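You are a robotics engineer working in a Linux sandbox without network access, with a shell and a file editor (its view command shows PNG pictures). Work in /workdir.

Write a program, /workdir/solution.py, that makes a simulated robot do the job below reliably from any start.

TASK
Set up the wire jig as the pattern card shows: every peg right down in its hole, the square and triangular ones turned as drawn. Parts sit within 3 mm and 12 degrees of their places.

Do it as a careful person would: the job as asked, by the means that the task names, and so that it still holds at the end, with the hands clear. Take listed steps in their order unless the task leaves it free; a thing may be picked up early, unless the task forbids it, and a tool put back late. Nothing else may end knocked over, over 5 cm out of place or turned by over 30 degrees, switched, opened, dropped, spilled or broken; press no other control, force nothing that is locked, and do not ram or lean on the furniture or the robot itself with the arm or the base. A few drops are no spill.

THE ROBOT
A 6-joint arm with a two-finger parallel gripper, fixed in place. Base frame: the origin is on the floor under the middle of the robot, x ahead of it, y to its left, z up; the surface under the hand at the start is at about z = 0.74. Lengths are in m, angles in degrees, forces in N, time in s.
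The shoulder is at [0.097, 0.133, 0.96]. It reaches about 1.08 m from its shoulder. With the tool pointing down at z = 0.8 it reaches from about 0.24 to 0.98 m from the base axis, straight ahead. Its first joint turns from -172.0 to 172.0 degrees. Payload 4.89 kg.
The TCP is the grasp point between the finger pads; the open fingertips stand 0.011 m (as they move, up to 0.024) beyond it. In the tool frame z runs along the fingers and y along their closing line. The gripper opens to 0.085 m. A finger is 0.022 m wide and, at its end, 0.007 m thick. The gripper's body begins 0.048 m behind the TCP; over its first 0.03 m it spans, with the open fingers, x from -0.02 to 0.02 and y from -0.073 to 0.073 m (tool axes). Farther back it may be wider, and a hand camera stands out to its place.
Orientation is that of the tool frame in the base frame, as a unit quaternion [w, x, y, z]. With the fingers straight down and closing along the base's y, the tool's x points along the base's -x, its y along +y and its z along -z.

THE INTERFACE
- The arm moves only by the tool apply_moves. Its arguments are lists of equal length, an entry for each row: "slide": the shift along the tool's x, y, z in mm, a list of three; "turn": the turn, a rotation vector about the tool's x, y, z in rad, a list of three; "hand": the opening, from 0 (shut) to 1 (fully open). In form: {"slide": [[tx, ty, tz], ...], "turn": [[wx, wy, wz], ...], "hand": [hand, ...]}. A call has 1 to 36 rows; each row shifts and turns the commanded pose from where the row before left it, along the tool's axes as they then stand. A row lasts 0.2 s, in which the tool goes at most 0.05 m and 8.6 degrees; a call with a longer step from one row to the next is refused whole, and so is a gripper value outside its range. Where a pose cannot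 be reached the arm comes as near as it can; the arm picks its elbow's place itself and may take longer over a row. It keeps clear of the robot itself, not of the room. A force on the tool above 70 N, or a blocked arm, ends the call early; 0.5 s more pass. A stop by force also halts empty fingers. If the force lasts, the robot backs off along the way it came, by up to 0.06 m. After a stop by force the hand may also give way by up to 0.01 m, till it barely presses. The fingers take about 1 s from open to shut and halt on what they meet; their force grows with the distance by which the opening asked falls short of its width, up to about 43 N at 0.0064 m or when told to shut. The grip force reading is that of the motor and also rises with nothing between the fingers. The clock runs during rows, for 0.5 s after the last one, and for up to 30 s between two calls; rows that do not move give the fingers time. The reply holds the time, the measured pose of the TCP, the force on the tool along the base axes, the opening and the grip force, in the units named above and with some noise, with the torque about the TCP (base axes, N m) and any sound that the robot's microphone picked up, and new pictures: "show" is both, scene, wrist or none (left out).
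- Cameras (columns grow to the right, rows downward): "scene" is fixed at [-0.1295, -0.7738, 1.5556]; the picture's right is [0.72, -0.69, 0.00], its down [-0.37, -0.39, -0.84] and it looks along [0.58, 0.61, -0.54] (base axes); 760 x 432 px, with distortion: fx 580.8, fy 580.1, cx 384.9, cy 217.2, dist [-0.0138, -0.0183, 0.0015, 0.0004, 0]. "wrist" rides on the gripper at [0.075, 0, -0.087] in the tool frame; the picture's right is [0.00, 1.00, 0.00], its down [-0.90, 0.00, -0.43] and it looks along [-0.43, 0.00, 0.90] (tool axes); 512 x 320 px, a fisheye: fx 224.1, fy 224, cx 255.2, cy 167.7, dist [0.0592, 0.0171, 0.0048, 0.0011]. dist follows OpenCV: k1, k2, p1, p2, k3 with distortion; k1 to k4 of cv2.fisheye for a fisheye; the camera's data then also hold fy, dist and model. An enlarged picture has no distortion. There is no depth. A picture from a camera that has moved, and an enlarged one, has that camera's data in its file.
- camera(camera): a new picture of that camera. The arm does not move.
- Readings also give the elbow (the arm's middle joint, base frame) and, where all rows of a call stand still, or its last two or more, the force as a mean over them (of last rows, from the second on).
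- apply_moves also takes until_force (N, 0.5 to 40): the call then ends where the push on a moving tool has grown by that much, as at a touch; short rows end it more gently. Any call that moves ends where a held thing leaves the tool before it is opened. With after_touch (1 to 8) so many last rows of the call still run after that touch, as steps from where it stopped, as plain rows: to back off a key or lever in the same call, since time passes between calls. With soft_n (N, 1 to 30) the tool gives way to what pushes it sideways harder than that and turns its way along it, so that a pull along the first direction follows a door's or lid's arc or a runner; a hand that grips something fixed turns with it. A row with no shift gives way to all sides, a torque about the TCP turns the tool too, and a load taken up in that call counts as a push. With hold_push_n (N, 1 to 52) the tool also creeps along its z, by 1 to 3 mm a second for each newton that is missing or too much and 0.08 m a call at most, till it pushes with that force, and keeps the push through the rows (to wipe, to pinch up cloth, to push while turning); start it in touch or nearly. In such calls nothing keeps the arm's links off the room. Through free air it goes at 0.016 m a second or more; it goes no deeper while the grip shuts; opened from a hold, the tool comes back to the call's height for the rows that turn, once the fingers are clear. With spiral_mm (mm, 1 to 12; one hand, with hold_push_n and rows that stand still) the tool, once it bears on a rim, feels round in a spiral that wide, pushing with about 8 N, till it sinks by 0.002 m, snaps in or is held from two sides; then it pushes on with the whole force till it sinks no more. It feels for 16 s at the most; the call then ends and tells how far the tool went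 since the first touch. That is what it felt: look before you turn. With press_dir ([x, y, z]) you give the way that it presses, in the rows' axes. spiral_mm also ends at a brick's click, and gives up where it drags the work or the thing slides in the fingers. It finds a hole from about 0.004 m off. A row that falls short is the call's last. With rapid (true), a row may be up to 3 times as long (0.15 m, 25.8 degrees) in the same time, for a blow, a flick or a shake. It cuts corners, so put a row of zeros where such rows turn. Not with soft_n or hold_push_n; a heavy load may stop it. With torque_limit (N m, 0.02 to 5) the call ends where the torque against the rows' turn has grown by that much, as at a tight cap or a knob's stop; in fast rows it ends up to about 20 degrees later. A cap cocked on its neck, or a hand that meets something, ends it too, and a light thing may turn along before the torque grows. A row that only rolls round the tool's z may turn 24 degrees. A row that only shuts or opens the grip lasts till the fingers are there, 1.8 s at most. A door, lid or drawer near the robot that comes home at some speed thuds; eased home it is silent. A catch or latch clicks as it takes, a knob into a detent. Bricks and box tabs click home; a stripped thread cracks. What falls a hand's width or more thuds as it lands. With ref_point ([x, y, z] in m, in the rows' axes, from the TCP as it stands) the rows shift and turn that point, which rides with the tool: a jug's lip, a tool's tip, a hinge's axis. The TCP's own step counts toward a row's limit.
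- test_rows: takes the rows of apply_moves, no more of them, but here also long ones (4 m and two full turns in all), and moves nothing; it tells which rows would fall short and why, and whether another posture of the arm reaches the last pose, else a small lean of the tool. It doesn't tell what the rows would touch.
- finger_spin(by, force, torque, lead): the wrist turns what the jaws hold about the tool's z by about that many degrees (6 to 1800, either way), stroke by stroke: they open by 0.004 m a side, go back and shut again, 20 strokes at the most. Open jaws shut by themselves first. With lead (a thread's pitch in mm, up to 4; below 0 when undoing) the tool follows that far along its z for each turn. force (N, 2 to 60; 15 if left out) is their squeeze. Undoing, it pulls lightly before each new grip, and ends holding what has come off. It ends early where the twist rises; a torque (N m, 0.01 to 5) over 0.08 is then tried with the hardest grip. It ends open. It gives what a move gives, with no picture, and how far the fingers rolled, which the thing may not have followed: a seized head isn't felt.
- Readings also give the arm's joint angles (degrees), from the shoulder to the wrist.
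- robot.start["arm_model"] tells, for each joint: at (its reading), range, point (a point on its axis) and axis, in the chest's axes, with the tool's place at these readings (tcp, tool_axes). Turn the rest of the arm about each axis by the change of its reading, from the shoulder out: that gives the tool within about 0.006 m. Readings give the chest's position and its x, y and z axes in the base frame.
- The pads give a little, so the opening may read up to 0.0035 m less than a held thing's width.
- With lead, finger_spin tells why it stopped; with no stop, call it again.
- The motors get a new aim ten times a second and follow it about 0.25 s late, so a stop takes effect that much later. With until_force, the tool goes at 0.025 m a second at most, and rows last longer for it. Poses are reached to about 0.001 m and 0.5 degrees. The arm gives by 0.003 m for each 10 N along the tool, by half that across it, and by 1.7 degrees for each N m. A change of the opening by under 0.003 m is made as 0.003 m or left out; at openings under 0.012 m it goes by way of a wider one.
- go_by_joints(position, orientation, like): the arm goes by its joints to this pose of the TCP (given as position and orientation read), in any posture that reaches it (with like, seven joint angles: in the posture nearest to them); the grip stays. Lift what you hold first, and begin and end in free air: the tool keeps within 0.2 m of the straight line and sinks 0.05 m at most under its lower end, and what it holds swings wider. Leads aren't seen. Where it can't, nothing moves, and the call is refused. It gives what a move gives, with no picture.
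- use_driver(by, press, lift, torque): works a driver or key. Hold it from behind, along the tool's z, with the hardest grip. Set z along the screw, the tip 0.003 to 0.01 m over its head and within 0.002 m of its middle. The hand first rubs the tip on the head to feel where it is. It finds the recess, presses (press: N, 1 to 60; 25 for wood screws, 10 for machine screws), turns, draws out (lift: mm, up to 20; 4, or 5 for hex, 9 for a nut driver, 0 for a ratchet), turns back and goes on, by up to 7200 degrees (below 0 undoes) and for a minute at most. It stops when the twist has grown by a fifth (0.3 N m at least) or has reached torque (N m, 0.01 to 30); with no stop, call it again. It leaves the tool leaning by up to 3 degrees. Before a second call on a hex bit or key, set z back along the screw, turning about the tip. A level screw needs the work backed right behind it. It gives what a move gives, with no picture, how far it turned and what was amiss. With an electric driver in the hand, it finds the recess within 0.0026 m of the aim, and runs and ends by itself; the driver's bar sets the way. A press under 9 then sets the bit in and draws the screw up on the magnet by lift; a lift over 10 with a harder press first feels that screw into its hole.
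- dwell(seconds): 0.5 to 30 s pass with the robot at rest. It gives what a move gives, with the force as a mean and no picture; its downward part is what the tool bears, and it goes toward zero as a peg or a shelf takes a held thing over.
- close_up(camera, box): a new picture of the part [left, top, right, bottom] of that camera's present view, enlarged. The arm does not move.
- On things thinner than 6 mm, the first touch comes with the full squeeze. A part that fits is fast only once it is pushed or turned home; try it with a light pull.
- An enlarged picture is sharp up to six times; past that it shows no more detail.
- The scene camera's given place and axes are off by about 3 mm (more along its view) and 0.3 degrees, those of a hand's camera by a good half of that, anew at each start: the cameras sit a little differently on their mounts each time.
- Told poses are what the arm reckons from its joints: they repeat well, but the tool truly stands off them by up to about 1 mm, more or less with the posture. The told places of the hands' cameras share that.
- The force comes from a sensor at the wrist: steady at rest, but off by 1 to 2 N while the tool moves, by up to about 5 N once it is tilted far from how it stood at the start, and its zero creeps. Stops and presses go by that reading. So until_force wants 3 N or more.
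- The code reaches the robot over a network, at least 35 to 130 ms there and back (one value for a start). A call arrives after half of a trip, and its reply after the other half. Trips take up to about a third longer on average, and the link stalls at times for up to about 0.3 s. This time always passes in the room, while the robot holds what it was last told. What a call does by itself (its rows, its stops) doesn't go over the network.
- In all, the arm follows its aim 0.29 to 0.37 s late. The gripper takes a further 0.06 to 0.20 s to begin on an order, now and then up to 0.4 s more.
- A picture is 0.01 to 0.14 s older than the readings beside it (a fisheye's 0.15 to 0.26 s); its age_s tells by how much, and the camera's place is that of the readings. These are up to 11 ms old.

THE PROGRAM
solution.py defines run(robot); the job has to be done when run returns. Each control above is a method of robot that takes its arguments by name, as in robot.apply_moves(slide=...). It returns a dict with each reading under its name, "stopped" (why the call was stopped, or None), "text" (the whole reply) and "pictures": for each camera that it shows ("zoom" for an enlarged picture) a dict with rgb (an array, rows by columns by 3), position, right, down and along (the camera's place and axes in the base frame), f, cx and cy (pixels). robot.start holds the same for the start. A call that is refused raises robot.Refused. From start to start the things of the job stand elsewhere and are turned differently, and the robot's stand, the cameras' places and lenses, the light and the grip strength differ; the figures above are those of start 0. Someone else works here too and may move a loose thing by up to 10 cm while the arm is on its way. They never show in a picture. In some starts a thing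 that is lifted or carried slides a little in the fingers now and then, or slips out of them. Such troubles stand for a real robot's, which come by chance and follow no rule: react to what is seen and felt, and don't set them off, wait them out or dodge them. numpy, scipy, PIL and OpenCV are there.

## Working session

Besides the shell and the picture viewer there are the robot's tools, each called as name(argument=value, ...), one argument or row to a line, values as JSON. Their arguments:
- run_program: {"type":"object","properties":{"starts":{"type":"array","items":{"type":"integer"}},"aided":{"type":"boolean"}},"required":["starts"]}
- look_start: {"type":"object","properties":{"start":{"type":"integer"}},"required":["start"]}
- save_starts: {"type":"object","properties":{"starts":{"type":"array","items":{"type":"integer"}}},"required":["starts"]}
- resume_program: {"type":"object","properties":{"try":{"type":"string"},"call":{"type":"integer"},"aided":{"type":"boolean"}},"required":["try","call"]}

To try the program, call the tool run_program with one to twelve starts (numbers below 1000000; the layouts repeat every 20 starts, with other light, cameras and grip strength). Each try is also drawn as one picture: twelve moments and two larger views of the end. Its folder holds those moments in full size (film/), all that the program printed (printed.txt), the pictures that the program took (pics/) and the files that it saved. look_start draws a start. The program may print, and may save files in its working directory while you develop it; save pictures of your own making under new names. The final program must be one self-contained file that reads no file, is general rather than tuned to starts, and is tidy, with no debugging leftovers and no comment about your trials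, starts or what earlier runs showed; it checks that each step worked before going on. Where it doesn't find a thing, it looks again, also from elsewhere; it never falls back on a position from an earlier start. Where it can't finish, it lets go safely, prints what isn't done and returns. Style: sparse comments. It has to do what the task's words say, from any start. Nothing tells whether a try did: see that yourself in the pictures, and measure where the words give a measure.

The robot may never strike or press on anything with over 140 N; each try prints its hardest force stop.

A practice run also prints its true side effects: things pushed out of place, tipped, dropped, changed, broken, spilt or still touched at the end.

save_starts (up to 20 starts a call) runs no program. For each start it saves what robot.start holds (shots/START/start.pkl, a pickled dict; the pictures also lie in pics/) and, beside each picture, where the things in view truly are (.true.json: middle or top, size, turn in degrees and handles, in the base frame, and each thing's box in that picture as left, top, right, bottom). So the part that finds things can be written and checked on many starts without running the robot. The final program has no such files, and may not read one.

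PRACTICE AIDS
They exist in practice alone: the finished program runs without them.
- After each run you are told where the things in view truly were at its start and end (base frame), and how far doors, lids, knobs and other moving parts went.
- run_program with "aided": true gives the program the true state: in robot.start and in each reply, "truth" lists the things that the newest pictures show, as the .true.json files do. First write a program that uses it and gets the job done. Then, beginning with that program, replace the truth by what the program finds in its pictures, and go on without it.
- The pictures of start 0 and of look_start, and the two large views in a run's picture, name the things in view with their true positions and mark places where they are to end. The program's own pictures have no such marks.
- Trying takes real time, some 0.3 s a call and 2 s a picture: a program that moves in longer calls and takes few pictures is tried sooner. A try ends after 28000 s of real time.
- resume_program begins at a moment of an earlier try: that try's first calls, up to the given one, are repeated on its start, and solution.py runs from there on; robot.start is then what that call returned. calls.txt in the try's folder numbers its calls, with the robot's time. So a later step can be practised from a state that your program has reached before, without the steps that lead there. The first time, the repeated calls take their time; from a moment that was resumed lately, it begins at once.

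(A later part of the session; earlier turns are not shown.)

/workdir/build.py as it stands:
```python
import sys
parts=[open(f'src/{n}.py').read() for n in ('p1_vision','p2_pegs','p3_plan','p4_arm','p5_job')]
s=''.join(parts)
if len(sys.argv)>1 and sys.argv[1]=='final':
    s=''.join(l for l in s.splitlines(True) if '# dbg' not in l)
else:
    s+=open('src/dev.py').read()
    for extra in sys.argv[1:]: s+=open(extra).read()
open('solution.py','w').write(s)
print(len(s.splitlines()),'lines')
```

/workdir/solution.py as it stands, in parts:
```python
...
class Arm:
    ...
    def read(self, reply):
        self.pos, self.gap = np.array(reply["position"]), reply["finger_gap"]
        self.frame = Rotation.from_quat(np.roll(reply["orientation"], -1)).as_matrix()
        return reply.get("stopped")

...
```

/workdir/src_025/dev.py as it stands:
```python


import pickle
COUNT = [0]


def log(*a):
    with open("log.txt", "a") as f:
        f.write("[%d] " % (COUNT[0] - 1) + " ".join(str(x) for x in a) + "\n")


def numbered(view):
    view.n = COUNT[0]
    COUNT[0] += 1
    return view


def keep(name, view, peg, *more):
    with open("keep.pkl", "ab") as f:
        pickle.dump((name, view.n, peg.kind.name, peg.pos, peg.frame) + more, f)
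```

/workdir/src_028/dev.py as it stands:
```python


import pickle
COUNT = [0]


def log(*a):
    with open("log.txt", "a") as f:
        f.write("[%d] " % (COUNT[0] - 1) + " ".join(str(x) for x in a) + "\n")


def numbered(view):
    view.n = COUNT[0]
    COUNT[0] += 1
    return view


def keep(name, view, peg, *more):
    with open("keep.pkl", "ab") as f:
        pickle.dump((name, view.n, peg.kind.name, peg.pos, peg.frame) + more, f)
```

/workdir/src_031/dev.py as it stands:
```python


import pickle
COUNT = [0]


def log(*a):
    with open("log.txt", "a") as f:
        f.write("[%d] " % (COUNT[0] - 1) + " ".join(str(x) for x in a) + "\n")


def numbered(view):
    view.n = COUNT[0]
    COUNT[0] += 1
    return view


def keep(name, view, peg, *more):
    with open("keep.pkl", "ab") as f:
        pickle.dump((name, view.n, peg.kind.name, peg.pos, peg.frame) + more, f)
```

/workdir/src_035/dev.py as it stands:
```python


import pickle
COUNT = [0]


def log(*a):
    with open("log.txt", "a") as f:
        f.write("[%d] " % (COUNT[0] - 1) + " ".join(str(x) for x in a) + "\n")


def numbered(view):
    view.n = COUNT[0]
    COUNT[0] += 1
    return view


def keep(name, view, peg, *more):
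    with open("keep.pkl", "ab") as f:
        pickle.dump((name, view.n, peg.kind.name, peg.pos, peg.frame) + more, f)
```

```bash
cd /workdir; rm -rf src_041; cp -r src src_041; python3 build.py final; awk 'length>120 {print FILENAME": "FNR": "length}' solution.py; grep -n -E "log\(|keep\(|numbered|dbg|open\(|truth|pickle" solution.py; python3 -m pyflakes solution.py 2>&1 | head; python3 - <<'E'
import ast,re,collections
s=open('solution.py').read(); t=ast.parse(s)
names=set()
for n in ast.walk(t):
    if isinstance(n,(ast.FunctionDef,ast.ClassDef)): names.add(n.name)
    if isinstance(n,ast.Name) and isinstance(n.ctx,ast.Store): names.add(n.id)
    if isinstance(n,ast.Attribute) and isinstance(n.ctx,ast.Store): names.add(n.attr)
    if isinstance(n,ast.arg): names.add(n.arg)
    if isinstance(n,ast.alias): names.add(n.asname or n.name)
print([n for n in names if len(re.findall(r'\b'+re.escape(n)+r'\b',s))<2])
E
sed -n 60,445p solution.py
```

```text
1352 lines
176:        if (abs(np.log(2 * (radii.mean() + half_pixel) / diameter)) < spread
188:    seeds = [i for i in np.argsort(np.ptp(dist[:, 1:], axis=1)) if abs(np.log(dist[i, 1] / pitch)) < 0.4]
357:    colours = np.log(20 + view.sample(view.project(spots)))
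581:        light = np.array([from_above(v, np.log(10 + v.hsv[..., 2]), self.board_z) for v in views])
python3.13: No module named pyflakes
['run']


def wrap(deg, period=360.0):
    return (deg + period / 2) % period - period / 2


def bearing(v):
    return np.degrees(np.arctan2(v[1], v[0]))


class Kind:
    """A sort of peg. Its frame sits in the middle of the head, z away from the pin, x through a face."""

    def __init__(self, name, sides, inradius, hue, saturation):
        self.name, self.sides, self.hue, self.saturation = name, sides, hue, saturation
        self.period, self.grip_period = 360 / max(sides, 1), 360 / np.lcm(max(sides, 1), 2)
        if sides:
            edge = 0.95 * MM
            centres = np.radians((np.arange(sides) + 0.5) * self.period)
            arcs = (centres[:, None] + np.radians(self.period) * np.linspace(-0.5, 0.5, 5)).ravel()
            core = np.repeat(self.ring(centres), 5, 0) * (inradius - edge) / np.cos(np.pi / sides)
            levels = [(core + self.ring(arcs) * edge * np.cos(a), s * (HEAD / 2 - edge + edge * np.sin(a)))
                      for s in (-1, 1) for a in (0, np.pi / 4, np.pi / 2)]
        else:
            ring = self.ring(np.linspace(0, 2 * np.pi, 40, endpoint=False))
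            levels = [(ring * inradius, -HEAD / 2), (ring * inradius, HEAD / 2 - MM),
                      (ring * (inradius - MM), HEAD / 2)]
        self.hull = np.vstack([p + UP * z for p, z in levels])
        normals = np.vstack([UP, -UP, self.ring(np.radians(np.arange(sides) * self.period))])
        self.faces = [(n, self.hull @ n > (self.hull @ n).max() - 1.05 * MM) for n in normals]
        self.bound = np.linalg.norm(self.hull, axis=1).max()

    @staticmethod
    def ring(angles):
        return np.stack([np.cos(angles), np.sin(angles), 0 * angles], -1)


KINDS = [Kind("large round", 0, 13 * MM, (30, 90), 0.50),
         Kind("medium round", 0, 9 * MM, (196, 256), 0.58),
         Kind("triangular", 3, 6.6 * MM, (236, 315), 0.35),
         Kind("square", 4, 8 * MM, (80, 180), 0.40),
         Kind("small round", 0, 6 * MM, (325, 389), 0.42)]


class View:
    """An undistorted picture; mount is the camera's error (shift, turn) in its own axes."""

    def __init__(self, picture, mount=np.zeros(6)):
        self.rgb = np.ascontiguousarray(picture["rgb"])
        self.f, self.centre = picture["f"], np.array([picture["cx"], picture["cy"]])
        self.told = (np.array(picture["position"]),
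                     np.array([picture["right"], picture["down"], picture["along"]]).T)
        self.hsv = cv2.cvtColor(cv2.GaussianBlur(self.rgb.astype(np.float32), (0, 0), 0.8), cv2.COLOR_RGB2HSV)
        self.remount(mount)

    def remount(self, mount):
        self.pos = self.told[0] + self.told[1] @ mount[:3]
        self.axes = self.told[1] @ rot(mount[3:])

    def project(self, points):
        d = (points - self.pos) @ self.axes
        return self.centre + self.f * d[..., :2] / np.maximum(d[..., 2:], 1e-3)

    def cast(self, pixels, point, normal=UP):
        xy = (pixels - self.centre) / self.f
        rays = np.concatenate([xy, np.ones_like(xy[..., :1])], -1) @ self.axes.T
        return self.pos + rays * ((point - self.pos) @ normal / (rays @ normal))[..., None]

    def sight(self, point):
        return unit(point - self.pos)

    def scale(self, point):
        return self.f / ((point - self.pos) @ self.axes[:, 2])

    def shows(self, pixels, margin=2):
        return np.all((pixels >= margin) & (pixels < np.array(self.rgb.shape[1::-1]) - 1 - margin), -1)

    def sample(self, pixels):
        at = [pixels[..., 1], pixels[..., 0]]
        return np.stack([map_coordinates(self.rgb[..., k], at, float, 1, "nearest") for k in range(3)], -1)

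    def mask(self, kind, lenience=1.0):
        """Pixels of a kind's colour; near the ends of its hue range they have to be more saturated."""
        hue, saturation, value = np.moveaxis(self.hsv, -1, 0)
        depth = np.ptp(kind.hue) / 2 - np.abs(wrap(hue - np.mean(kind.hue)))
        strength = np.minimum(depth / 20, 1) * saturation
        return ((strength > kind.saturation * lenience) & (value * saturation > 12)).astype(np.uint8)


def outlines(mask, least):
    found, tree = cv2.findContours(mask, cv2.RETR_CCOMP, cv2.CHAIN_APPROX_NONE)
    return [c[:, 0].astype(float) for i, c in enumerate(found) if tree[0, i, 3] < 0 and cv2.contourArea(c) >= least]


def centroid(outline):
    m = cv2.moments(outline.astype(np.float32))
    return np.array([m["m10"], m["m01"]]) / m["m00"]


def dark_dots(view, point, frame, diameter, spread):
    """Pixels of the round dark spots of about that diameter on the plane through point."""
    size = int(np.clip(diameter * view.scale(point) * 1.8, 9, 101)) | 1
    grey = cv2.GaussianBlur(view.rgb.max(-1).astype(np.float32), (0, 0), max(0.7, size / 50))
    ground = cv2.morphologyEx(grey, cv2.MORPH_CLOSE, np.ones((size, size), np.uint8))
    ground = cv2.GaussianBlur(ground, (0, 0), size / 6)
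    dark = cv2.morphologyEx((grey < 0.7 * ground).astype(np.uint8), cv2.MORPH_OPEN, np.ones((3, 3), np.uint8))
    dots = []
    for outline in outlines(dark, 5):
        if len(outline) < 6 or not view.shows(outline, 1).all():
            continue
        flat = (view.cast(outline, point, frame[:, 2]) - point) @ frame[:, :2]
        if np.ptp(flat, axis=0).max() > 3 * diameter:
            continue
        half_pixel = 0.5 / view.scale(view.cast(outline[0], point, frame[:, 2]))
        middle = centroid(flat * 1000) / 1000
        radii = np.linalg.norm(flat - middle, axis=1)
        if (abs(np.log(2 * (radii.mean() + half_pixel) / diameter)) < spread
                and radii.std() < 0.07 * radii.mean() + 0.7 * half_pixel):
            dots.append(view.project(point + frame[:, :2] @ middle))
    return np.array(dots).reshape(-1, 2)


def find_grid(points, pitch):
    """Picks the hole grid out of plane points (x up the rows, y to the left): indices and their (row, column)."""
    best = (np.zeros(0, int), np.zeros((0, 2), int))
    if len(points) < 9:
        return best
    dist, near = cKDTree(points).query(points, 5)
    seeds = [i for i in np.argsort(np.ptp(dist[:, 1:], axis=1)) if abs(np.log(dist[i, 1] / pitch)) < 0.4]
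    for seed in seeds[:12]:
        steps = points[near[seed, 1:]] - points[seed]
        basis = np.array([steps[np.argmax(steps[:, 0])], steps[np.argmin(steps[:, 1])]])
        if abs(np.linalg.det(basis)) < 0.3 * pitch ** 2:
            continue
        cells = (points - points[seed]) @ np.linalg.inv(basis)
        for reach in (1, 2, 3, 5, 8, 8):
            whole = np.round(cells)
            on = (np.abs(cells - whole).max(1) < 0.15) & (np.abs(whole).max(1) <= reach)
            mapping = cv2.findHomography(points[on], whole[on])[0] if on.sum() >= 6 else None
            if mapping is not None:
                cells = cv2.perspectiveTransform(points[None], mapping)[0]
        for corner in -SLOTS:
            slots = (whole - corner).astype(int)
            inside = on & np.all((slots >= 0) & (slots < (ROWS, COLS)), 1)
            if inside.sum() > len(best[0]):
                best = np.flatnonzero(inside), slots[inside]
    return best


def grid_points(slots, pitch):
    slots = np.asarray(slots, float)
    return np.stack([slots[..., 0] - ROWS // 2, COLS // 2 - slots[..., 1], 0 * slots[..., 0]], -1) * pitch


def is_whole_grid(slots):
    rows, cols = np.bincount(slots[:, 0], minlength=ROWS), np.bincount(slots[:, 1], minlength=COLS)
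    return len(slots) >= 32 and min(rows[0], rows[-1], cols[0], cols[-1]) >= 2


class Peg:
    def __init__(self, kind, pos, frame=np.eye(3)):
        self.kind, self.pos, self.frame, self.axis = kind, pos, frame, frame[:, 2]
        self.head = pos + kind.hull @ frame.T
        self.tip = pos - self.axis * (HEAD / 2 + PIN)
        self.lean = np.degrees(np.arccos(np.clip(self.axis[2], -1, 1)))

    def points(self):
        return np.vstack([self.head, self.tip])

    def out_of(self, pos, frame):
        return Peg(self.kind, pos + frame @ self.pos, frame @ self.frame)

    def within(self, pos, frame):
        return Peg(self.kind, (self.pos - pos) @ frame, frame.T @ self.frame)

    def support(self, direction):
        """The middle of what a flat pad touches when it comes against that direction."""
        extent = self.points() @ direction
        return self.points()[extent > extent.max() - 0.3 * MM].mean(0)

    def flipped(self):
        return Peg(self.kind, self.pos, self.frame * (1, -1, -1))

    def facing(self, view):
        """The same head with its pin toward the view."""
        return self if self.axis @ view.sight(self.pos) > 0 else self.flipped()


def convex(points):
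    return points[cv2.convexHull((points - points[0]).astype(np.float32), returnPoints=False)[:, 0]]


def sides(polygon):
    steps = np.roll(polygon, -1, 0) - polygon
    normals = steps[:, ::-1] * (1, -1) / np.linalg.norm(steps, axis=1)[:, None]
    return normals, (normals * polygon).sum(1)


def beyond(polygon, points):
    normals, offsets = sides(polygon)
    return (points @ normals.T - offsets).max(-1)


def blobs(view, kind, point, known, lenience=1.0):
    """Outlines of the patches of a kind's colour, leaving out the known pegs."""
    mask, scale = view.mask(kind, lenience), view.scale(point)
    for peg in known:
        if peg.kind is kind:
            shape = convex(view.project(peg.head)).round().astype(np.int32)
            cv2.fillConvexPoly(mask, shape, 0)
            cv2.polylines(mask, [shape], True, 0, int(3 * MM * scale) + 2)
    size = int(1.5 * MM * scale) | 1
    mask = cv2.morphologyEx(mask, cv2.MORPH_OPEN, cv2.getStructuringElement(cv2.MORPH_ELLIPSE, (size, size)))
    return outlines(mask, (6 * MM * scale) ** 2)


def sharpened(view, outline):
    """Moves each point of an outline to where the colour is half way from inside to outside.

    Also gives the step in colour at each point, or zero where the edge is soft."""
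    normals = (np.roll(outline, 3, 0) - np.roll(outline, -3, 0))[:, ::-1] * (1, -1)
    normals /= np.linalg.norm(normals, axis=1)[:, None] + 1e-9
    colours = view.sample(outline[:, None] + normals[:, None] * np.linspace(-4, 4, 17)[:, None])
    colours -= colours[:, -2:].mean(1, keepdims=True)
    inner = colours[:, :2].mean(1, keepdims=True)
    step = np.linalg.norm(inner, axis=-1)
    share = np.clip((colours * inner).sum(-1) / (step ** 2 + 1e-9), 0, 1)
    step = step[:, 0] * (step[:, 0] > max(12, np.percentile(step, 80) / 5))
    return outline + normals * (share.sum(1, keepdims=True) / 2 - 4.25), step


def peg_edge(view, kind, point, reach, known):
    """Points on the convex parts of the crispest outline of the peg that is seen nearest to point."""
    best, best_score, scale = None, 0, view.scale(point)
    for lenience in (1.15, 1.0, 0.85, 0.7):
        found = blobs(view, kind, point, known, lenience)
        gaps = [-cv2.pointPolygonTest(b.astype(np.float32), tuple(view.project(point)), True) for b in found]
        if not found or min(gaps) > reach * scale:
            continue
        outline = found[np.argmin(gaps)]
        edge, step = sharpened(view, outline)
        keep = (beyond(convex(outline), outline) > -2.5) & view.shows(outline, 5) & (step > 0)
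        score = np.sqrt(step[keep]).sum()
        if keep.sum() >= 20 and score > best_score and np.ptp(outline, axis=0).max() < 3 * kind.bound * scale:
            best, best_score = edge[keep], score
    return best


def edge_errors(peg, view, edge):
    """Distances in mm to the peg's outline or that of a face: walls seen aslant mirror the ground and drop out."""
    pixels, eye = view.project(peg.head), (view.pos - peg.pos) @ peg.frame
    shapes = [pixels] + [pixels[corners] for normal, corners in peg.kind.faces if normal @ eye > 0.02]
    errors = np.array([beyond(convex(shape), edge) for shape in shapes])
    return errors[np.abs(errors).argmin(0), np.arange(len(edge))] / view.scale(peg.pos) / MM


def soften(errors, knee):
    return np.sign(errors) * knee * np.sqrt(np.log1p((errors / knee) ** 2))


def fit_peg(guess, sights, slack, axes=np.eye(3), sigma=0.04, start=np.zeros(6)):
    """Fits a peg to (view, edge) pairs; slack is how far it may shift and turn along the axes, in mm and degrees."""
    sparse = [(view, edge[::max(1, len(edge) // 70)]) for view, edge in sights]

    def pose(x):
        return Peg(guess.kind, guess.pos + axes @ x[:3] * MM, rot(axes @ np.radians(x[3:])) @ guess.frame)

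    def misfit(x, knee):
        peg = pose(x)
        return np.concatenate([soften(edge_errors(peg, view, edge), knee) / sigma / np.sqrt(len(edge))
                               for view, edge in sparse] + [x / slack])

    x = start
    for knee in (1.0, 0.25):
        result = least_squares(misfit, x, args=(knee,), x_scale=[1, 1, 1, 4, 4, 4], ftol=1e-3, max_nfev=20)
        x = result.x
    return pose(x), result.cost


def agreement(peg, sights):
    """The length of edge that fits the peg, less that outside it, as a share of its outline."""
    shares = []
    for view, edge in sights:
        shape = convex(view.project(peg.head))
        tolerance = 0.35 + 1 / (MM * view.scale(peg.pos))
        fitting = np.sum(np.abs(edge_errors(peg, view, edge)) < tolerance)
        outside = np.sum(beyond(shape, edge) / (MM * view.scale(peg.pos)) > 2 * tolerance)
        shares.append((fitting - outside) / np.abs(shape - np.roll(shape, 1, 0)).max(1).sum())
    return np.mean(shares)


def shows_pin(peg, view, edge):
    """Tells whether a pin stands out against the end of the head that faces the view."""
    peg = fit_peg(peg.facing(view), [(view, edge)], NEARBY)[0]
    across = unit(np.cross(peg.axis, view.sight(peg.pos)))
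    line = peg.pos - peg.axis * HEAD / 2 + np.outer(np.linspace(0, 2.5 * MM, 6), np.cross(across, peg.axis))
    spots = line[:, None] + np.outer([-4, -1.4, -0.7, 0, 0.7, 1.4, 4], across) * MM
    colours = np.log(20 + view.sample(view.project(spots)))
    contrast = np.minimum(*[np.linalg.norm(colours[:, 1:-1] - colours[:, [k]], axis=-1) for k in (0, -1)]).mean()
    return contrast > 0.33


def locate_peg(kind, sights):
    """The pose of a head that may stand, lie or lean, from two views; None if nothing fits."""
    weights, sums = np.zeros((3, 3)), np.zeros(3)
    for view, edge in sights:
        ray = view.axes @ np.r_[(centroid(convex(edge)) - view.centre) / view.f, 1]
        square = np.eye(3) - np.outer(ray, ray) / (ray @ ray)
        weights, sums = weights + square, sums + square @ view.pos
    middle = np.linalg.solve(weights, sums)
    frames = [rot_z(yaw) for yaw in np.arange(3 if kind.sides else 1) * kind.period / 3]
    frames += [rot_z(yaw) @ rot_y(90) for yaw in range(0, 180, 30)]
    peg, cost = min((fit_peg(Peg(kind, middle, frame), sights, RESTING) for frame in frames), key=lambda fit: fit[1])
    if agreement(peg, sights) < 0.8:
        frames += [rot_z(yaw) @ rot_y(40) for yaw in range(0, 360, 60)]
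        leaning = min((fit_peg(Peg(kind, middle, frame), sights, LEANING) for frame in frames), key=lambda fit: fit[1])
        if leaning[1] < 0.6 * cost - 3:
            peg = leaning[0]
    return peg if agreement(peg, sights) > 0.45 else None


def fit_held_peg(view, guess, across, height_felt=False):
    """A held peg's pose from its outline, leaving out the dark parts beside the pads; and how much of it fits."""
    kind, extent, axes = guess.kind, guess.head @ across, rot_z(bearing(across) - 90)
    middle, half_band = (extent.max() + extent.min()) / 2, (0.5 if kind.sides else 0.38) * np.ptp(extent)

    def in_band(pixels):
        return np.abs(view.cast(pixels, guess.pos, view.axes[:, 2]) @ across - middle) < half_band

    edges = [sharpened(view, outline) for outline in outlines(view.mask(kind, 0.85), 100)]
    edge = np.vstack([np.zeros((0, 2))] + [points[(step > 0) & in_band(points)] for points, step in edges])
    pixels = np.stack(np.meshgrid(*[np.arange(0, size, 5) for size in view.rgb.shape[1::-1]]), -1).reshape(-1, 2)
    pixels = pixels[in_band(pixels)]
    votes = view.mask(kind, 0.85) - 1.0 * ((view.mask(kind, 0.3) == 0) & (view.hsv[..., 2] > 70))
    votes = votes[pixels[:, 1], pixels[:, 0]] * (5 / view.scale(guess.pos)) ** 2 / (2 * half_band)
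    way = unit(np.cross(across, view.sight(guess.pos)))
    slides = np.arange(-25, 26) * 0.4
    pegs = [guess.out_of(way * slide * MM, np.eye(3)) for slide in slides]
    covered = np.array([votes[beyond(convex(view.project(peg.head)), pixels) < 0].sum() for peg in pegs])
    errors = np.abs([edge_errors(peg, view, edge) for peg in pegs])
    likelihood = (covered > covered.max() - 2.5 * MM) * (1 - 0.2 * (np.abs(slides) > 1) - 0.02 * np.abs(slides))
    best = np.argmax(np.clip(0.8 - errors, 0, 1).sum(1) * likelihood)
    edge = edge[errors[best] < 1.5]
    if len(edge) < half_band * view.scale(guess.pos):
        return guess, 0
    loose = 0.4 if abs(slides[best]) < 1 else 4
    fits = [fit_peg(guess, [(view, edge)], (loose, 0.6, 0.8 if height_felt else loose, 0.1, tilt, 0.1), axes, 0.15,
                    np.r_[slides[best] * way @ axes, 0, 0, 0]) for tilt in (0.2, 15)]
    peg = fits[int(fits[1][1] < fits[0][1] - 2)][0]
    return peg, np.sum(np.abs(edge_errors(peg, view, edge)) < 0.4)


def read_card(view, point):
    """The card's marks as {(row, column): (kind, turn)}, and its plain dots as pixels and slots."""
    frame = rot_y(-55)
    dots = dark_dots(view, point, frame, CARD_DOT, 0.5)
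    found, slots = find_grid((view.cast(dots, point, frame[:, 2]) - point) @ frame[:, :2], CARD_PITCH)
    if not is_whole_grid(slots):
        return None
    mapping = cv2.findHomography(dots[found], grid_points(slots, 1.0)[:, :2])[0]
    marks = {}
    for kind in KINDS:
        for outline in outlines(view.mask(kind, 0.8), (0.3 * CARD_PITCH * view.scale(point)) ** 2):
            shape = convex(cv2.perspectiveTransform(outline[None], mapping)[0])
            middle = centroid(shape)
            gaps = np.linalg.norm(grid_points(SLOTS, 1.0)[:, :2] - middle, axis=1)
            if gaps.min() < 0.3:
                angles = np.linspace(0, 2 * np.pi, 120, endpoint=False)
                extent = (Kind.ring(angles)[:, :2] @ (shape - middle).T).max(1)
                turn = np.angle(-extent @ np.exp(1j * kind.sides * angles), deg=True) / max(kind.sides, 1)
                marks[ALL_SLOTS[gaps.argmin()]] = kind, turn if kind.sides else 0.0
    if not marks or len(marks) + len(slots) < len(SLOTS) - 4:
        return None
    return marks, dots[found], slots


def card_plane(sights, guess):
    """A point of the card and its normal, from two views of its dots."""
    def misfit(x):
        frame = rot(x[3:6]) @ rot_y(-55)
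        return np.concatenate([(view.project(x[:3] + grid_points(slots, x[6]) @ frame.T) - dots).ravel()
                               for view, dots, slots in sights])

    x = least_squares(misfit, np.r_[guess, 0, 0, 0, CARD_PITCH], x_scale="jac").x
    return x[:3], rot(x[3:6]) @ rot_y(-55)[:, 2]
```

```bash
cd /workdir; cp solution.py final_042.py; md5sum solution.py; ls runs | sed 's/.*start//' | sort -n | uniq | tail -5
```

```text
59fb73d4daf7a5adff5de898b8b4c31f  solution.py
1011
1012
1013
1014
1015
```

run_program(
  starts=[1100,1101,1102,1103,1104,1105,1106,1107,1108,1109],
)

```text
start 1100: the program ran to its end; ended at 439 s after 337 calls; force stops 0; side effects: none; picture: runs/042_start1100/film.png
truly, at the start (base frame, m): large round peg middle [0.675, -0.26, 0.769], turned -90.0 degrees; medium round peg middle [0.675, 0.13, 0.769], turned -90.0 degrees; medium round peg middle [0.74, -0.179, 0.767], turned -117.0 degrees; medium round peg middle [0.62, 0.23, 0.769], turned -90.0 degrees; square peg middle [0.62, 0.13, 0.769], turned -45.0 degrees; square peg middle [0.668, -0.368, 0.767], turned -153.0 degrees; triangular peg middle [0.672, 0.178, 0.769], turned -60.0 degrees; small round peg middle [0.624, -0.174, 0.767], turned 47.0 degrees; small round peg middle [0.73, 0.13, 0.769], turned -90.0 degrees; small round peg middle [0.62, -0.26, 0.769], turned -90.0 degrees; small round peg middle [0.62, 0.18, 0.769], turned -90.0 degrees; small round peg middle [0.73, -0.26, 0.769], turned -90.0 degrees; small round peg middle [0.675, 0.23, 0.769], turned -90.0 degrees; steel peg plate middle [0.675, -0.04, 0.76], turned -90.0 degrees; grey project board middle [0.675, -0.04, 0.752], turned -90.0 degrees
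truly, at the end (base frame, m): large round peg middle [0.675, -0.04, 0.773], turned -90.0 degrees; medium round peg middle [0.729, -0.04, 0.773], turned -60.0 degrees; medium round peg middle [0.657, -0.094, 0.773], turned -28.0 degrees; medium round peg middle [0.657, 0.014, 0.773], turned -90.0 degrees; square peg middle [0.711, -0.004, 0.773], turned -89.0 degrees; square peg middle [0.711, -0.076, 0.773], turned -180.0 degrees; triangular peg middle [0.618, -0.04, 0.773], turned -89.0 degrees; small round peg middle [0.693, -0.112, 0.773], turned 137.0 degrees; small round peg middle [0.621, -0.004, 0.773], turned -120.0 degrees; small round peg middle [0.729, -0.112, 0.773], turned -90.0 degrees; small round peg middle [0.729, 0.032, 0.773], turned -90.0 degrees; small round peg middle [0.621, -0.076, 0.773], turned -60.0 degrees; small round peg middle [0.693, 0.032, 0.773], turned -90.0 degrees; steel peg plate middle [0.675, -0.04, 0.76], turned -90.0 degrees; grey project board middle [0.675, -0.04, 0.752], turned -90.0 degrees; pattern card middle [0.947, -0.04, 0.873], turned -90.0 degrees
All 13 pegs are in their holes.

start 1101: the program ran to its end; ended at 433 s after 346 calls; force stops 0; side effects: none; picture: runs/042_start1101/film.png
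truly, at the start (base frame, m): large round peg middle [0.625, -0.26, 0.769], turned -90.0 degrees; medium round peg middle [0.625, 0.13, 0.769], turned -90.0 degrees; medium round peg middle [0.68, -0.21, 0.769], turned -90.0 degrees; medium round peg middle [0.57, 0.23, 0.769], turned -90.0 degrees; square peg middle [0.579, 0.086, 0.767], turned 41.0 degrees; square peg middle [0.641, -0.38, 0.767], turned 7.0 degrees; triangular peg middle [0.622, 0.178, 0.769], turned -60.0 degrees; small round peg middle [0.57, -0.21, 0.769], turned -90.0 degrees; small round peg middle [0.68, 0.13, 0.769], turned -90.0 degrees; small round peg middle [0.57, -0.26, 0.769], turned -90.0 degrees; small round peg middle [0.57, 0.18, 0.769], turned -90.0 degrees; small round peg middle [0.68, -0.26, 0.769], turned -90.0 degrees; small round peg middle [0.625, 0.23, 0.769], turned -90.0 degrees; steel peg plate middle [0.625, -0.04, 0.76], turned -90.0 degrees; grey project board middle [0.625, -0.04, 0.752], turned -90.0 degrees
truly, at the end (base frame, m): large round peg middle [0.625, -0.04, 0.773], turned -90.0 degrees; medium round peg middle [0.679, -0.04, 0.773], turned -60.0 degrees; medium round peg middle [0.607, -0.094, 0.773], turned -90.0 degrees; medium round peg middle [0.607, 0.014, 0.773], turned -90.0 degrees; square peg middle [0.661, -0.004, 0.773], turned 0.0 degrees; square peg middle [0.661, -0.076, 0.773], turned 0.0 degrees; triangular peg middle [0.568, -0.04, 0.773], turned -90.0 degrees; small round peg middle [0.571, -0.076, 0.773], turned -60.0 degrees; small round peg middle [0.571, -0.004, 0.773], turned -120.0 degrees; small round peg middle [0.643, -0.112, 0.773], turned -90.0 degrees; small round peg middle [0.679, 0.032, 0.773], turned -90.0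 degrees; small round peg middle [0.679, -0.112, 0.773], turned -90.0 degrees; small round peg middle [0.643, 0.032, 0.773], turned -90.0 degrees; steel peg plate middle [0.625, -0.04, 0.76], turned -90.0 degrees; grey project board middle [0.625, -0.04, 0.752], turned -90.0 degrees; pattern card middle [0.9, -0.019, 0.873], turned -89.0 degrees
All 13 pegs are in their holes.

start 1102: the program ran to its end; ended at 466 s after 349 calls; force stops 0; side effects: none; picture: runs/042_start1102/film.png
truly, at the start (base frame, m): large round peg middle [0.725, -0.36, 0.769], turned -90.0 degrees; medium round peg middle [0.725, 0.03, 0.769], turned -90.0 degrees; medium round peg middle [0.858, -0.267, 0.767], turned 81.0 degrees; medium round peg middle [0.67, 0.13, 0.769], turned -90.0 degrees; square peg middle [0.67, 0.03, 0.769], turned -45.0 degrees; square peg middle [0.754, -0.451, 0.767], turned 72.0 degrees; triangular peg middle [0.722, 0.078, 0.769], turned -60.0 degrees; small round peg middle [0.67, -0.31, 0.769], turned -90.0 degrees; small round peg middle [0.78, 0.03, 0.769], turned -90.0 degrees; small round peg middle [0.67, -0.36, 0.769], turned -90.0 degrees; small round peg middle [0.67, 0.08, 0.769], turned -90.0 degrees; small round peg middle [0.78, -0.36, 0.769], turned -90.0 degrees; small round peg middle [0.725, 0.13, 0.769], turned -90.0 degrees; steel peg plate middle [0.725, -0.14, 0.76], turned -90.0 degrees; grey project board middle [0.725, -0.14, 0.752], turned -90.0 degrees
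truly, at the end (base frame, m): large round peg middle [0.725, -0.14, 0.773], turned -90.0 degrees; medium round peg middle [0.707, -0.194, 0.773], turned -57.0 degrees; medium round peg middle [0.779, -0.14, 0.773], turned 80.0 degrees; medium round peg middle [0.707, -0.086, 0.773], turned -90.0 degrees; square peg middle [0.761, -0.104, 0.773], turned -90.0 degrees; square peg middle [0.761, -0.176, 0.773], turned 90.0 degrees; triangular peg middle [0.668, -0.14, 0.773], turned -90.0 degrees; small round peg middle [0.671, -0.176, 0.773], turned -60.0 degrees; small round peg middle [0.671, -0.104, 0.773], turned -116.0 degrees; small round peg middle [0.743, -0.212, 0.773], turned -90.0 degrees; small round peg middle [0.779, -0.068, 0.773], turned -90.0 degrees; small round peg middle [0.779, -0.212, 0.773], turned -90.0 degrees; small round peg middle [0.743, -0.068, 0.773], turned -90.0 degrees; steel peg plate middle [0.725, -0.14, 0.76], turned -90.0 degrees; grey project board middle [0.725, -0.14, 0.752], turned -90.0 degrees; pattern card middle [0.997, -0.14, 0.873], turned -90.0 degrees
All 13 pegs are in their holes.

start 1103: the program ran to its end; ended at 425 s after 337 calls; force stops 0; side effects: none; picture: runs/042_start1103/film.png
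truly, at the start (base frame, m): large round peg middle [0.675, -0.31, 0.769], turned -90.0 degrees; medium round peg middle [0.675, 0.08, 0.769], turned -90.0 degrees; medium round peg middle [0.73, -0.26, 0.769], turned -90.0 degrees; medium round peg middle [0.62, 0.18, 0.769], turned -90.0 degrees; square peg middle [0.62, 0.08, 0.769], turned -45.0 degrees; square peg middle [0.666, -0.417, 0.767], turned 158.0 degrees; triangular peg middle [0.672, 0.129, 0.769], turned -60.0 degrees; small round peg middle [0.62, -0.26, 0.769], turned -90.0 degrees; small round peg middle [0.73, 0.08, 0.769], turned -90.0 degrees; small round peg middle [0.62, -0.31, 0.769], turned -90.0 degrees; small round peg middle [0.62, 0.13, 0.769], turned -90.0 degrees; small round peg middle [0.73, -0.31, 0.769], turned -90.0 degrees; small round peg middle [0.675, 0.18, 0.769], turned -90.0 degrees; steel peg plate middle [0.675, -0.09, 0.76], turned -90.0 degrees; grey project board middle [0.675, -0.09, 0.752], turned -90.0 degrees
truly, at the end (base frame, m): large round peg middle [0.675, -0.089, 0.773], turned -90.0 degrees; medium round peg middle [0.729, -0.089, 0.773], turned -59.0 degrees; medium round peg middle [0.657, -0.143, 0.773], turned -90.0 degrees; medium round peg middle [0.657, -0.036, 0.773], turned -90.0 degrees; square peg middle [0.711, -0.053, 0.773], turned -90.0 degrees; square peg middle [0.711, -0.126, 0.773], turned 180.0 degrees; triangular peg middle [0.618, -0.09, 0.773], turned -90.0 degrees; small round peg middle [0.621, -0.126, 0.773], turned -60.0 degrees; small round peg middle [0.621, -0.054, 0.773], turned -120.0 degrees; small round peg middle [0.693, -0.161, 0.773], turned -90.0 degrees; small round peg middle [0.729, -0.017, 0.773],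 turned -90.0 degrees; small round peg middle [0.729, -0.161, 0.773], turned -90.0 degrees; small round peg middle [0.693, -0.017, 0.773], turned -90.0 degrees; steel peg plate middle [0.675, -0.09, 0.76], turned -90.0 degrees; grey project board middle [0.675, -0.09, 0.752], turned -90.0 degrees; pattern card middle [0.947, -0.09, 0.873], turned -90.0 degrees
All 13 pegs are in their holes.

start 1104: the program ran to its end; ended at 465 s after 340 calls; force stops 0; side effects: none; picture: runs/042_start1104/film.png
truly, at the start (base frame, m): large round peg middle [0.625, -0.26, 0.769], turned -90.0 degrees; medium round peg middle [0.625, 0.13, 0.769], turned -90.0 degrees; medium round peg middle [0.765, -0.154, 0.767], turned 57.0 degrees; medium round peg middle [0.57, 0.23, 0.769], turned -90.0 degrees; square peg middle [0.57, 0.13, 0.769], turned -45.0 degrees; square peg middle [0.625, -0.31, 0.769], turned -45.0 degrees; triangular peg middle [0.622, 0.179, 0.769], turned -60.0 degrees; small round peg middle [0.57, -0.21, 0.769], turned -90.0 degrees; small round peg middle [0.68, 0.13, 0.769], turned -90.0 degrees; small round peg middle [0.57, -0.26, 0.769], turned -90.0 degrees; small round peg middle [0.57, 0.18, 0.769], turned -90.0 degrees; small round peg middle [0.68, -0.26, 0.769], turned -90.0 degrees; small round peg middle [0.625, 0.23, 0.769], turned -90.0 degrees; steel peg plate middle [0.625, -0.04, 0.76], turned -90.0 degrees; grey project board middle [0.625, -0.04, 0.752], turned -90.0 degrees; pattern card middle [0.9, -0.038, 0.873], turned -90.0 degrees
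truly, at the end (base frame, m): large round peg middle [0.625, -0.04, 0.773], turned -43.0 degrees; medium round peg middle [0.607, -0.093, 0.773], turned -60.0 degrees; medium round peg middle [0.679, -0.039, 0.773], turned 57.0 degrees; medium round peg middle [0.607, 0.014, 0.773], turned -90.0 degrees; square peg middle [0.661, -0.003, 0.773], turned -91.0 degrees; square peg middle [0.661, -0.075, 0.773], turned 1.0 degrees; triangular peg middle [0.568, -0.039, 0.773], turned -89.0 degrees; small round peg middle [0.571, -0.075, 0.773], turned -60.0 degrees; small round peg middle [0.571, -0.003, 0.773], turned -120.0 degrees; small round peg middle [0.643, -0.111, 0.773], turned -90.0 degrees; small round peg middle [0.679, 0.032, 0.773], turned -90.0 degrees; small round peg middle [0.679, -0.111, 0.773], turned -90.0 degrees; small round peg middle [0.643, 0.032, 0.773], turned -89.0 degrees; steel peg plate middle [0.625, -0.04, 0.76], turned -90.0 degrees; grey project board middle [0.625, -0.04, 0.752], turned -90.0 degrees; pattern card middle [0.9, -0.038, 0.873], turned -90.0 degrees
All 13 pegs are in their holes.

start 1105: the program ran to its end; ended at 437 s after 341 calls; force stops 0; side effects: none; picture: runs/042_start1105/film.png
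truly, at the start (base frame, m): large round peg middle [0.625, -0.26, 0.769], turned -90.0 degrees; medium round peg middle [0.625, 0.13, 0.769], turned -90.0 degrees; medium round peg middle [0.753, -0.217, 0.767], turned -134.0 degrees; medium round peg middle [0.57, 0.23, 0.769], turned -90.0 degrees; square peg middle [0.57, 0.13, 0.769], turned -45.0 degrees; square peg middle [0.625, -0.31, 0.769], turned -45.0 degrees; triangular peg middle [0.622, 0.178, 0.769], turned -60.0 degrees; small round peg middle [0.596, -0.179, 0.767], turned 75.0 degrees; small round peg middle [0.68, 0.13, 0.769], turned -90.0 degrees; small round peg middle [0.57, -0.26, 0.769], turned -90.0 degrees; small round peg middle [0.57, 0.18, 0.769], turned -90.0 degrees; small round peg middle [0.68, -0.26, 0.769], turned -90.0 degrees; small round peg middle [0.625, 0.23, 0.769], turned -90.0 degrees; steel peg plate middle [0.625, -0.04, 0.76], turned -90.0 degrees; grey project board middle [0.625, -0.04, 0.752], turned -90.0 degrees
truly, at the end (base frame, m): large round peg middle [0.625, -0.04, 0.773], turned -60.0 degrees; medium round peg middle [0.679, -0.04, 0.773], turned -60.0 degrees; medium round peg middle [0.607, -0.094, 0.773], turned -134.0 degrees; medium round peg middle [0.607, 0.014, 0.773], turned -90.0 degrees; square peg middle [0.661, -0.004, 0.773], turned -89.0 degrees; square peg middle [0.661, -0.076, 0.773], turned 0.0 degrees; triangular peg middle [0.568, -0.04, 0.773], turned -90.0 degrees; small round peg middle [0.643, -0.112, 0.773], turned 75.0 degrees; small round peg middle [0.571, -0.004, 0.773], turned -120.0 degrees; small round peg middle [0.679, -0.112, 0.773], turned -90.0 degrees; small round peg middle [0.679, 0.032, 0.773], turned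 -90.0 degrees; small round peg middle [0.571, -0.076, 0.773], turned -60.0 degrees; small round peg middle [0.643, 0.032, 0.773], turned -90.0 degrees; steel peg plate middle [0.625, -0.04, 0.76], turned -90.0 degrees; grey project board middle [0.625, -0.04, 0.752], turned -90.0 degrees; pattern card middle [0.897, -0.04, 0.873], turned -90.0 degrees
All 13 pegs are in their holes.

start 1106: the program ran to its end; ended at 478 s after 348 calls; force stops 0; side effects: none; picture: runs/042_start1106/film.png
truly, at the start (base frame, m): large round peg middle [0.675, -0.26, 0.769], turned -90.0 degrees; medium round peg middle [0.675, 0.13, 0.769], turned -90.0 degrees; medium round peg middle [0.792, -0.188, 0.767], turned -156.0 degrees; medium round peg middle [0.567, 0.217, 0.761], turned -91.0 degrees; square peg middle [0.62, 0.13, 0.769], turned -45.0 degrees; square peg middle [0.666, -0.385, 0.767], turned -49.0 degrees; triangular peg middle [0.672, 0.179, 0.769], turned -60.0 degrees; small round peg middle [0.631, -0.177, 0.767], turned -15.0 degrees; small round peg middle [0.73, 0.13, 0.769], turned -90.0 degrees; small round peg middle [0.62, -0.26, 0.769], turned -90.0 degrees; small round peg middle [0.62, 0.18, 0.769], turned -90.0 degrees; small round peg middle [0.73, -0.26, 0.769], turned -90.0 degrees; small round peg middle [0.675, 0.23, 0.769], turned -90.0 degrees; steel peg plate middle [0.675, -0.04, 0.76], turned -90.0 degrees; grey project board middle [0.675, -0.04, 0.752], turned -90.0 degrees
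truly, at the end (base frame, m): large round peg middle [0.675, -0.04, 0.773], turned -90.0 degrees; medium round peg middle [0.657, -0.094, 0.773], turned -59.0 degrees; medium round peg middle [0.729, -0.04, 0.773], turned -155.0 degrees; medium round peg middle [0.657, 0.014, 0.773], turned 103.0 degrees; square peg middle [0.711, -0.004, 0.773], turned -89.0 degrees; square peg middle [0.711, -0.076, 0.773], turned 1.0 degrees; triangular peg middle [0.618, -0.04, 0.773], turned -89.0 degrees; small round peg middle [0.693, -0.112, 0.773], turned 76.0 degrees; small round peg middle [0.621, -0.004, 0.773], turned -120.0 degrees; small round peg middle [0.729, -0.112, 0.773], turned -90.0 degrees; small round peg middle [0.729, 0.032, 0.773], turned -90.0 degrees; small round peg middle [0.621, -0.076, 0.773], turned -60.0 degrees; small round peg middle [0.693, 0.032, 0.773], turned -90.0 degrees; steel peg plate middle [0.675, -0.04, 0.76], turned -90.0 degrees; grey project board middle [0.675, -0.04, 0.752], turned -90.0 degrees; pattern card middle [0.947, -0.04, 0.873], turned -90.0 degrees
All 13 pegs are in their holes.

start 1107: the program ran to its end; ended at 540 s after 369 calls; force stops 0; side effects: none; picture: runs/042_start1107/film.png
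truly, at the start (base frame, m): large round peg middle [0.625, -0.26, 0.769], turned -90.0 degrees; medium round peg middle [0.625, 0.13, 0.769], turned -90.0 degrees; medium round peg middle [0.744, -0.209, 0.767], turned 16.0 degrees; medium round peg middle [0.57, 0.23, 0.769], turned -90.0 degrees; square peg middle [0.57, 0.13, 0.769], turned -45.0 degrees; square peg middle [0.621, -0.406, 0.767], turned 75.0 degrees; triangular peg middle [0.622, 0.179, 0.769], turned -60.0 degrees; small round peg middle [0.582, -0.162, 0.758], turned -2.0 degrees; small round peg middle [0.68, 0.13, 0.769], turned -90.0 degrees; small round peg middle [0.57, -0.26, 0.769], turned -90.0 degrees; small round peg middle [0.57, 0.18, 0.769], turned -90.0 degrees; small round peg middle [0.68, -0.26, 0.769], turned -90.0 degrees; small round peg middle [0.625, 0.23, 0.769], turned -90.0 degrees; steel peg plate middle [0.625, -0.04, 0.76], turned -90.0 degrees; grey project board middle [0.625, -0.04, 0.752], turned -90.0 degrees
truly, at the end (base frame, m): large round peg middle [0.625, -0.04, 0.773], turned -90.0 degrees; medium round peg middle [0.679, -0.04, 0.773], turned -60.0 degrees; medium round peg middle [0.607, -0.094, 0.773], turned 15.0 degrees; medium round peg middle [0.607, 0.014, 0.773], turned -89.0 degrees; square peg middle [0.661, -0.004, 0.773], turned -90.0 degrees; square peg middle [0.661, -0.076, 0.773], turned 90.0 degrees; triangular peg middle [0.568, -0.04, 0.773], turned -88.0 degrees; small round peg middle [0.571, -0.076, 0.773], turned 45.0 degrees; small round peg middle [0.571, -0.004, 0.773], turned -121.0 degrees; small round peg middle [0.643, -0.112, 0.773], turned -90.0 degrees; small round peg middle [0.679, 0.032, 0.773], turned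 -90.0 degrees; small round peg middle [0.679, -0.112, 0.773], turned -90.0 degrees; small round peg middle [0.643, 0.032, 0.773], turned -90.0 degrees; steel peg plate middle [0.625, -0.04, 0.76], turned -90.0 degrees; grey project board middle [0.625, -0.04, 0.752], turned -90.0 degrees; pattern card middle [0.897, -0.04, 0.873], turned -90.0 degrees
All 13 pegs are in their holes.

start 1108: the program ran to its end; ended at 476 s after 342 calls; force stops 0; side effects: none; picture: runs/042_start1108/film.png
truly, at the start (base frame, m): large round peg middle [0.625, -0.26, 0.769], turned -90.0 degrees; medium round peg middle [0.625, 0.13, 0.769], turned -90.0 degrees; medium round peg middle [0.772, -0.221, 0.767], turned 57.0 degrees; medium round peg middle [0.57, 0.23, 0.769], turned -90.0 degrees; square peg middle [0.57, 0.13, 0.769], turned -45.0 degrees; square peg middle [0.625, -0.31, 0.769], turned -45.0 degrees; triangular peg middle [0.622, 0.178, 0.769], turned -60.0 degrees; small round peg middle [0.591, -0.161, 0.767], turned -35.0 degrees; small round peg middle [0.65, 0.094, 0.767], turned 168.0 degrees; small round peg middle [0.57, -0.26, 0.769], turned -90.0 degrees; small round peg middle [0.57, 0.18, 0.769], turned -90.0 degrees; small round peg middle [0.68, -0.26, 0.769], turned -90.0 degrees; small round peg middle [0.625, 0.23, 0.769], turned -90.0 degrees; steel peg plate middle [0.625, -0.04, 0.76], turned -90.0 degrees; grey project board middle [0.625, -0.04, 0.752], turned -90.0 degrees
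truly, at the end (base frame, m): large round peg middle [0.625, -0.04, 0.773], turned -59.0 degrees; medium round peg middle [0.607, -0.094, 0.773], turned -59.0 degrees; medium round peg middle [0.679, -0.04, 0.773], turned 57.0 degrees; medium round peg middle [0.607, 0.014, 0.773], turned -90.0 degrees; square peg middle [0.661, -0.004, 0.773], turned -90.0 degrees; square peg middle [0.661, -0.076, 0.773], turned 0.0 degrees; triangular peg middle [0.568, -0.04, 0.773], turned -90.0 degrees; small round peg middle [0.643, -0.112, 0.773], turned 39.0 degrees; small round peg middle [0.643, 0.032, 0.773], turned -102.0 degrees; small round peg middle [0.679, -0.112, 0.773], turned -90.0 degrees; small round peg middle [0.571, -0.004, 0.773], turned -120.0 degrees; small round peg middle [0.571, -0.076, 0.773], turned -60.0 degrees; small round peg middle [0.679, 0.032, 0.773], turned -90.0 degrees; steel peg plate middle [0.625, -0.04, 0.76], turned -90.0 degrees; grey project board middle [0.625, -0.04, 0.752], turned -90.0 degrees; pattern card middle [0.897, -0.04, 0.873], turned -90.0 degrees
All 13 pegs are in their holes.

start 1109: the program ran to its end; ended at 502 s after 356 calls; force stops 0; side effects: none; picture: runs/042_start1109/film.png
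truly, at the start (base frame, m): large round peg middle [0.725, -0.31, 0.769], turned -90.0 degrees; medium round peg middle [0.725, 0.08, 0.769], turned -90.0 degrees; medium round peg middle [0.767, -0.206, 0.761], turned 1.0 degrees; medium round peg middle [0.67, 0.18, 0.769], turned -90.0 degrees; square peg middle [0.68, 0.041, 0.767], turned -140.0 degrees; square peg middle [0.703, -0.448, 0.767], turned -172.0 degrees; triangular peg middle [0.722, 0.129, 0.769], turned -60.0 degrees; small round peg middle [0.67, -0.26, 0.769], turned -90.0 degrees; small round peg middle [0.78, 0.08, 0.769], turned -90.0 degrees; small round peg middle [0.67, -0.31, 0.769], turned -90.0 degrees; small round peg middle [0.67, 0.13, 0.769], turned -90.0 degrees; small round peg middle [0.78, -0.31, 0.769], turned -90.0 degrees; small round peg middle [0.725, 0.18, 0.769], turned -90.0 degrees; steel peg plate middle [0.725, -0.09, 0.76], turned -90.0 degrees; grey project board middle [0.725, -0.09, 0.752], turned -90.0 degrees
truly, at the end (base frame, m): large round peg middle [0.725, -0.09, 0.773], turned -90.0 degrees; medium round peg middle [0.707, -0.143, 0.773], turned -90.0 degrees; medium round peg middle [0.707, -0.036, 0.773], turned -35.0 degrees; medium round peg middle [0.779, -0.09, 0.773], turned -90.0 degrees; square peg middle [0.761, -0.054, 0.773], turned 180.0 degrees; square peg middle [0.761, -0.125, 0.773], turned 179.0 degrees; triangular peg middle [0.668, -0.09, 0.773], turned -89.0 degrees; small round peg middle [0.671, -0.126, 0.773], turned -60.0 degrees; small round peg middle [0.671, -0.053, 0.773], turned -120.0 degrees; small round peg middle [0.743, -0.162, 0.773], turned -90.0 degrees; small round peg middle [0.779, -0.018, 0.773],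 turned -90.0 degrees; small round peg middle [0.779, -0.161, 0.773], turned -90.0 degrees; small round peg middle [0.743, -0.018, 0.773], turned -90.0 degrees; steel peg plate middle [0.725, -0.09, 0.76], turned -90.0 degrees; grey project board middle [0.725, -0.09, 0.752], turned -90.0 degrees; pattern card middle [0.997, -0.09, 0.873], turned -90.0 degrees
All 13 pegs are in their holes.
```

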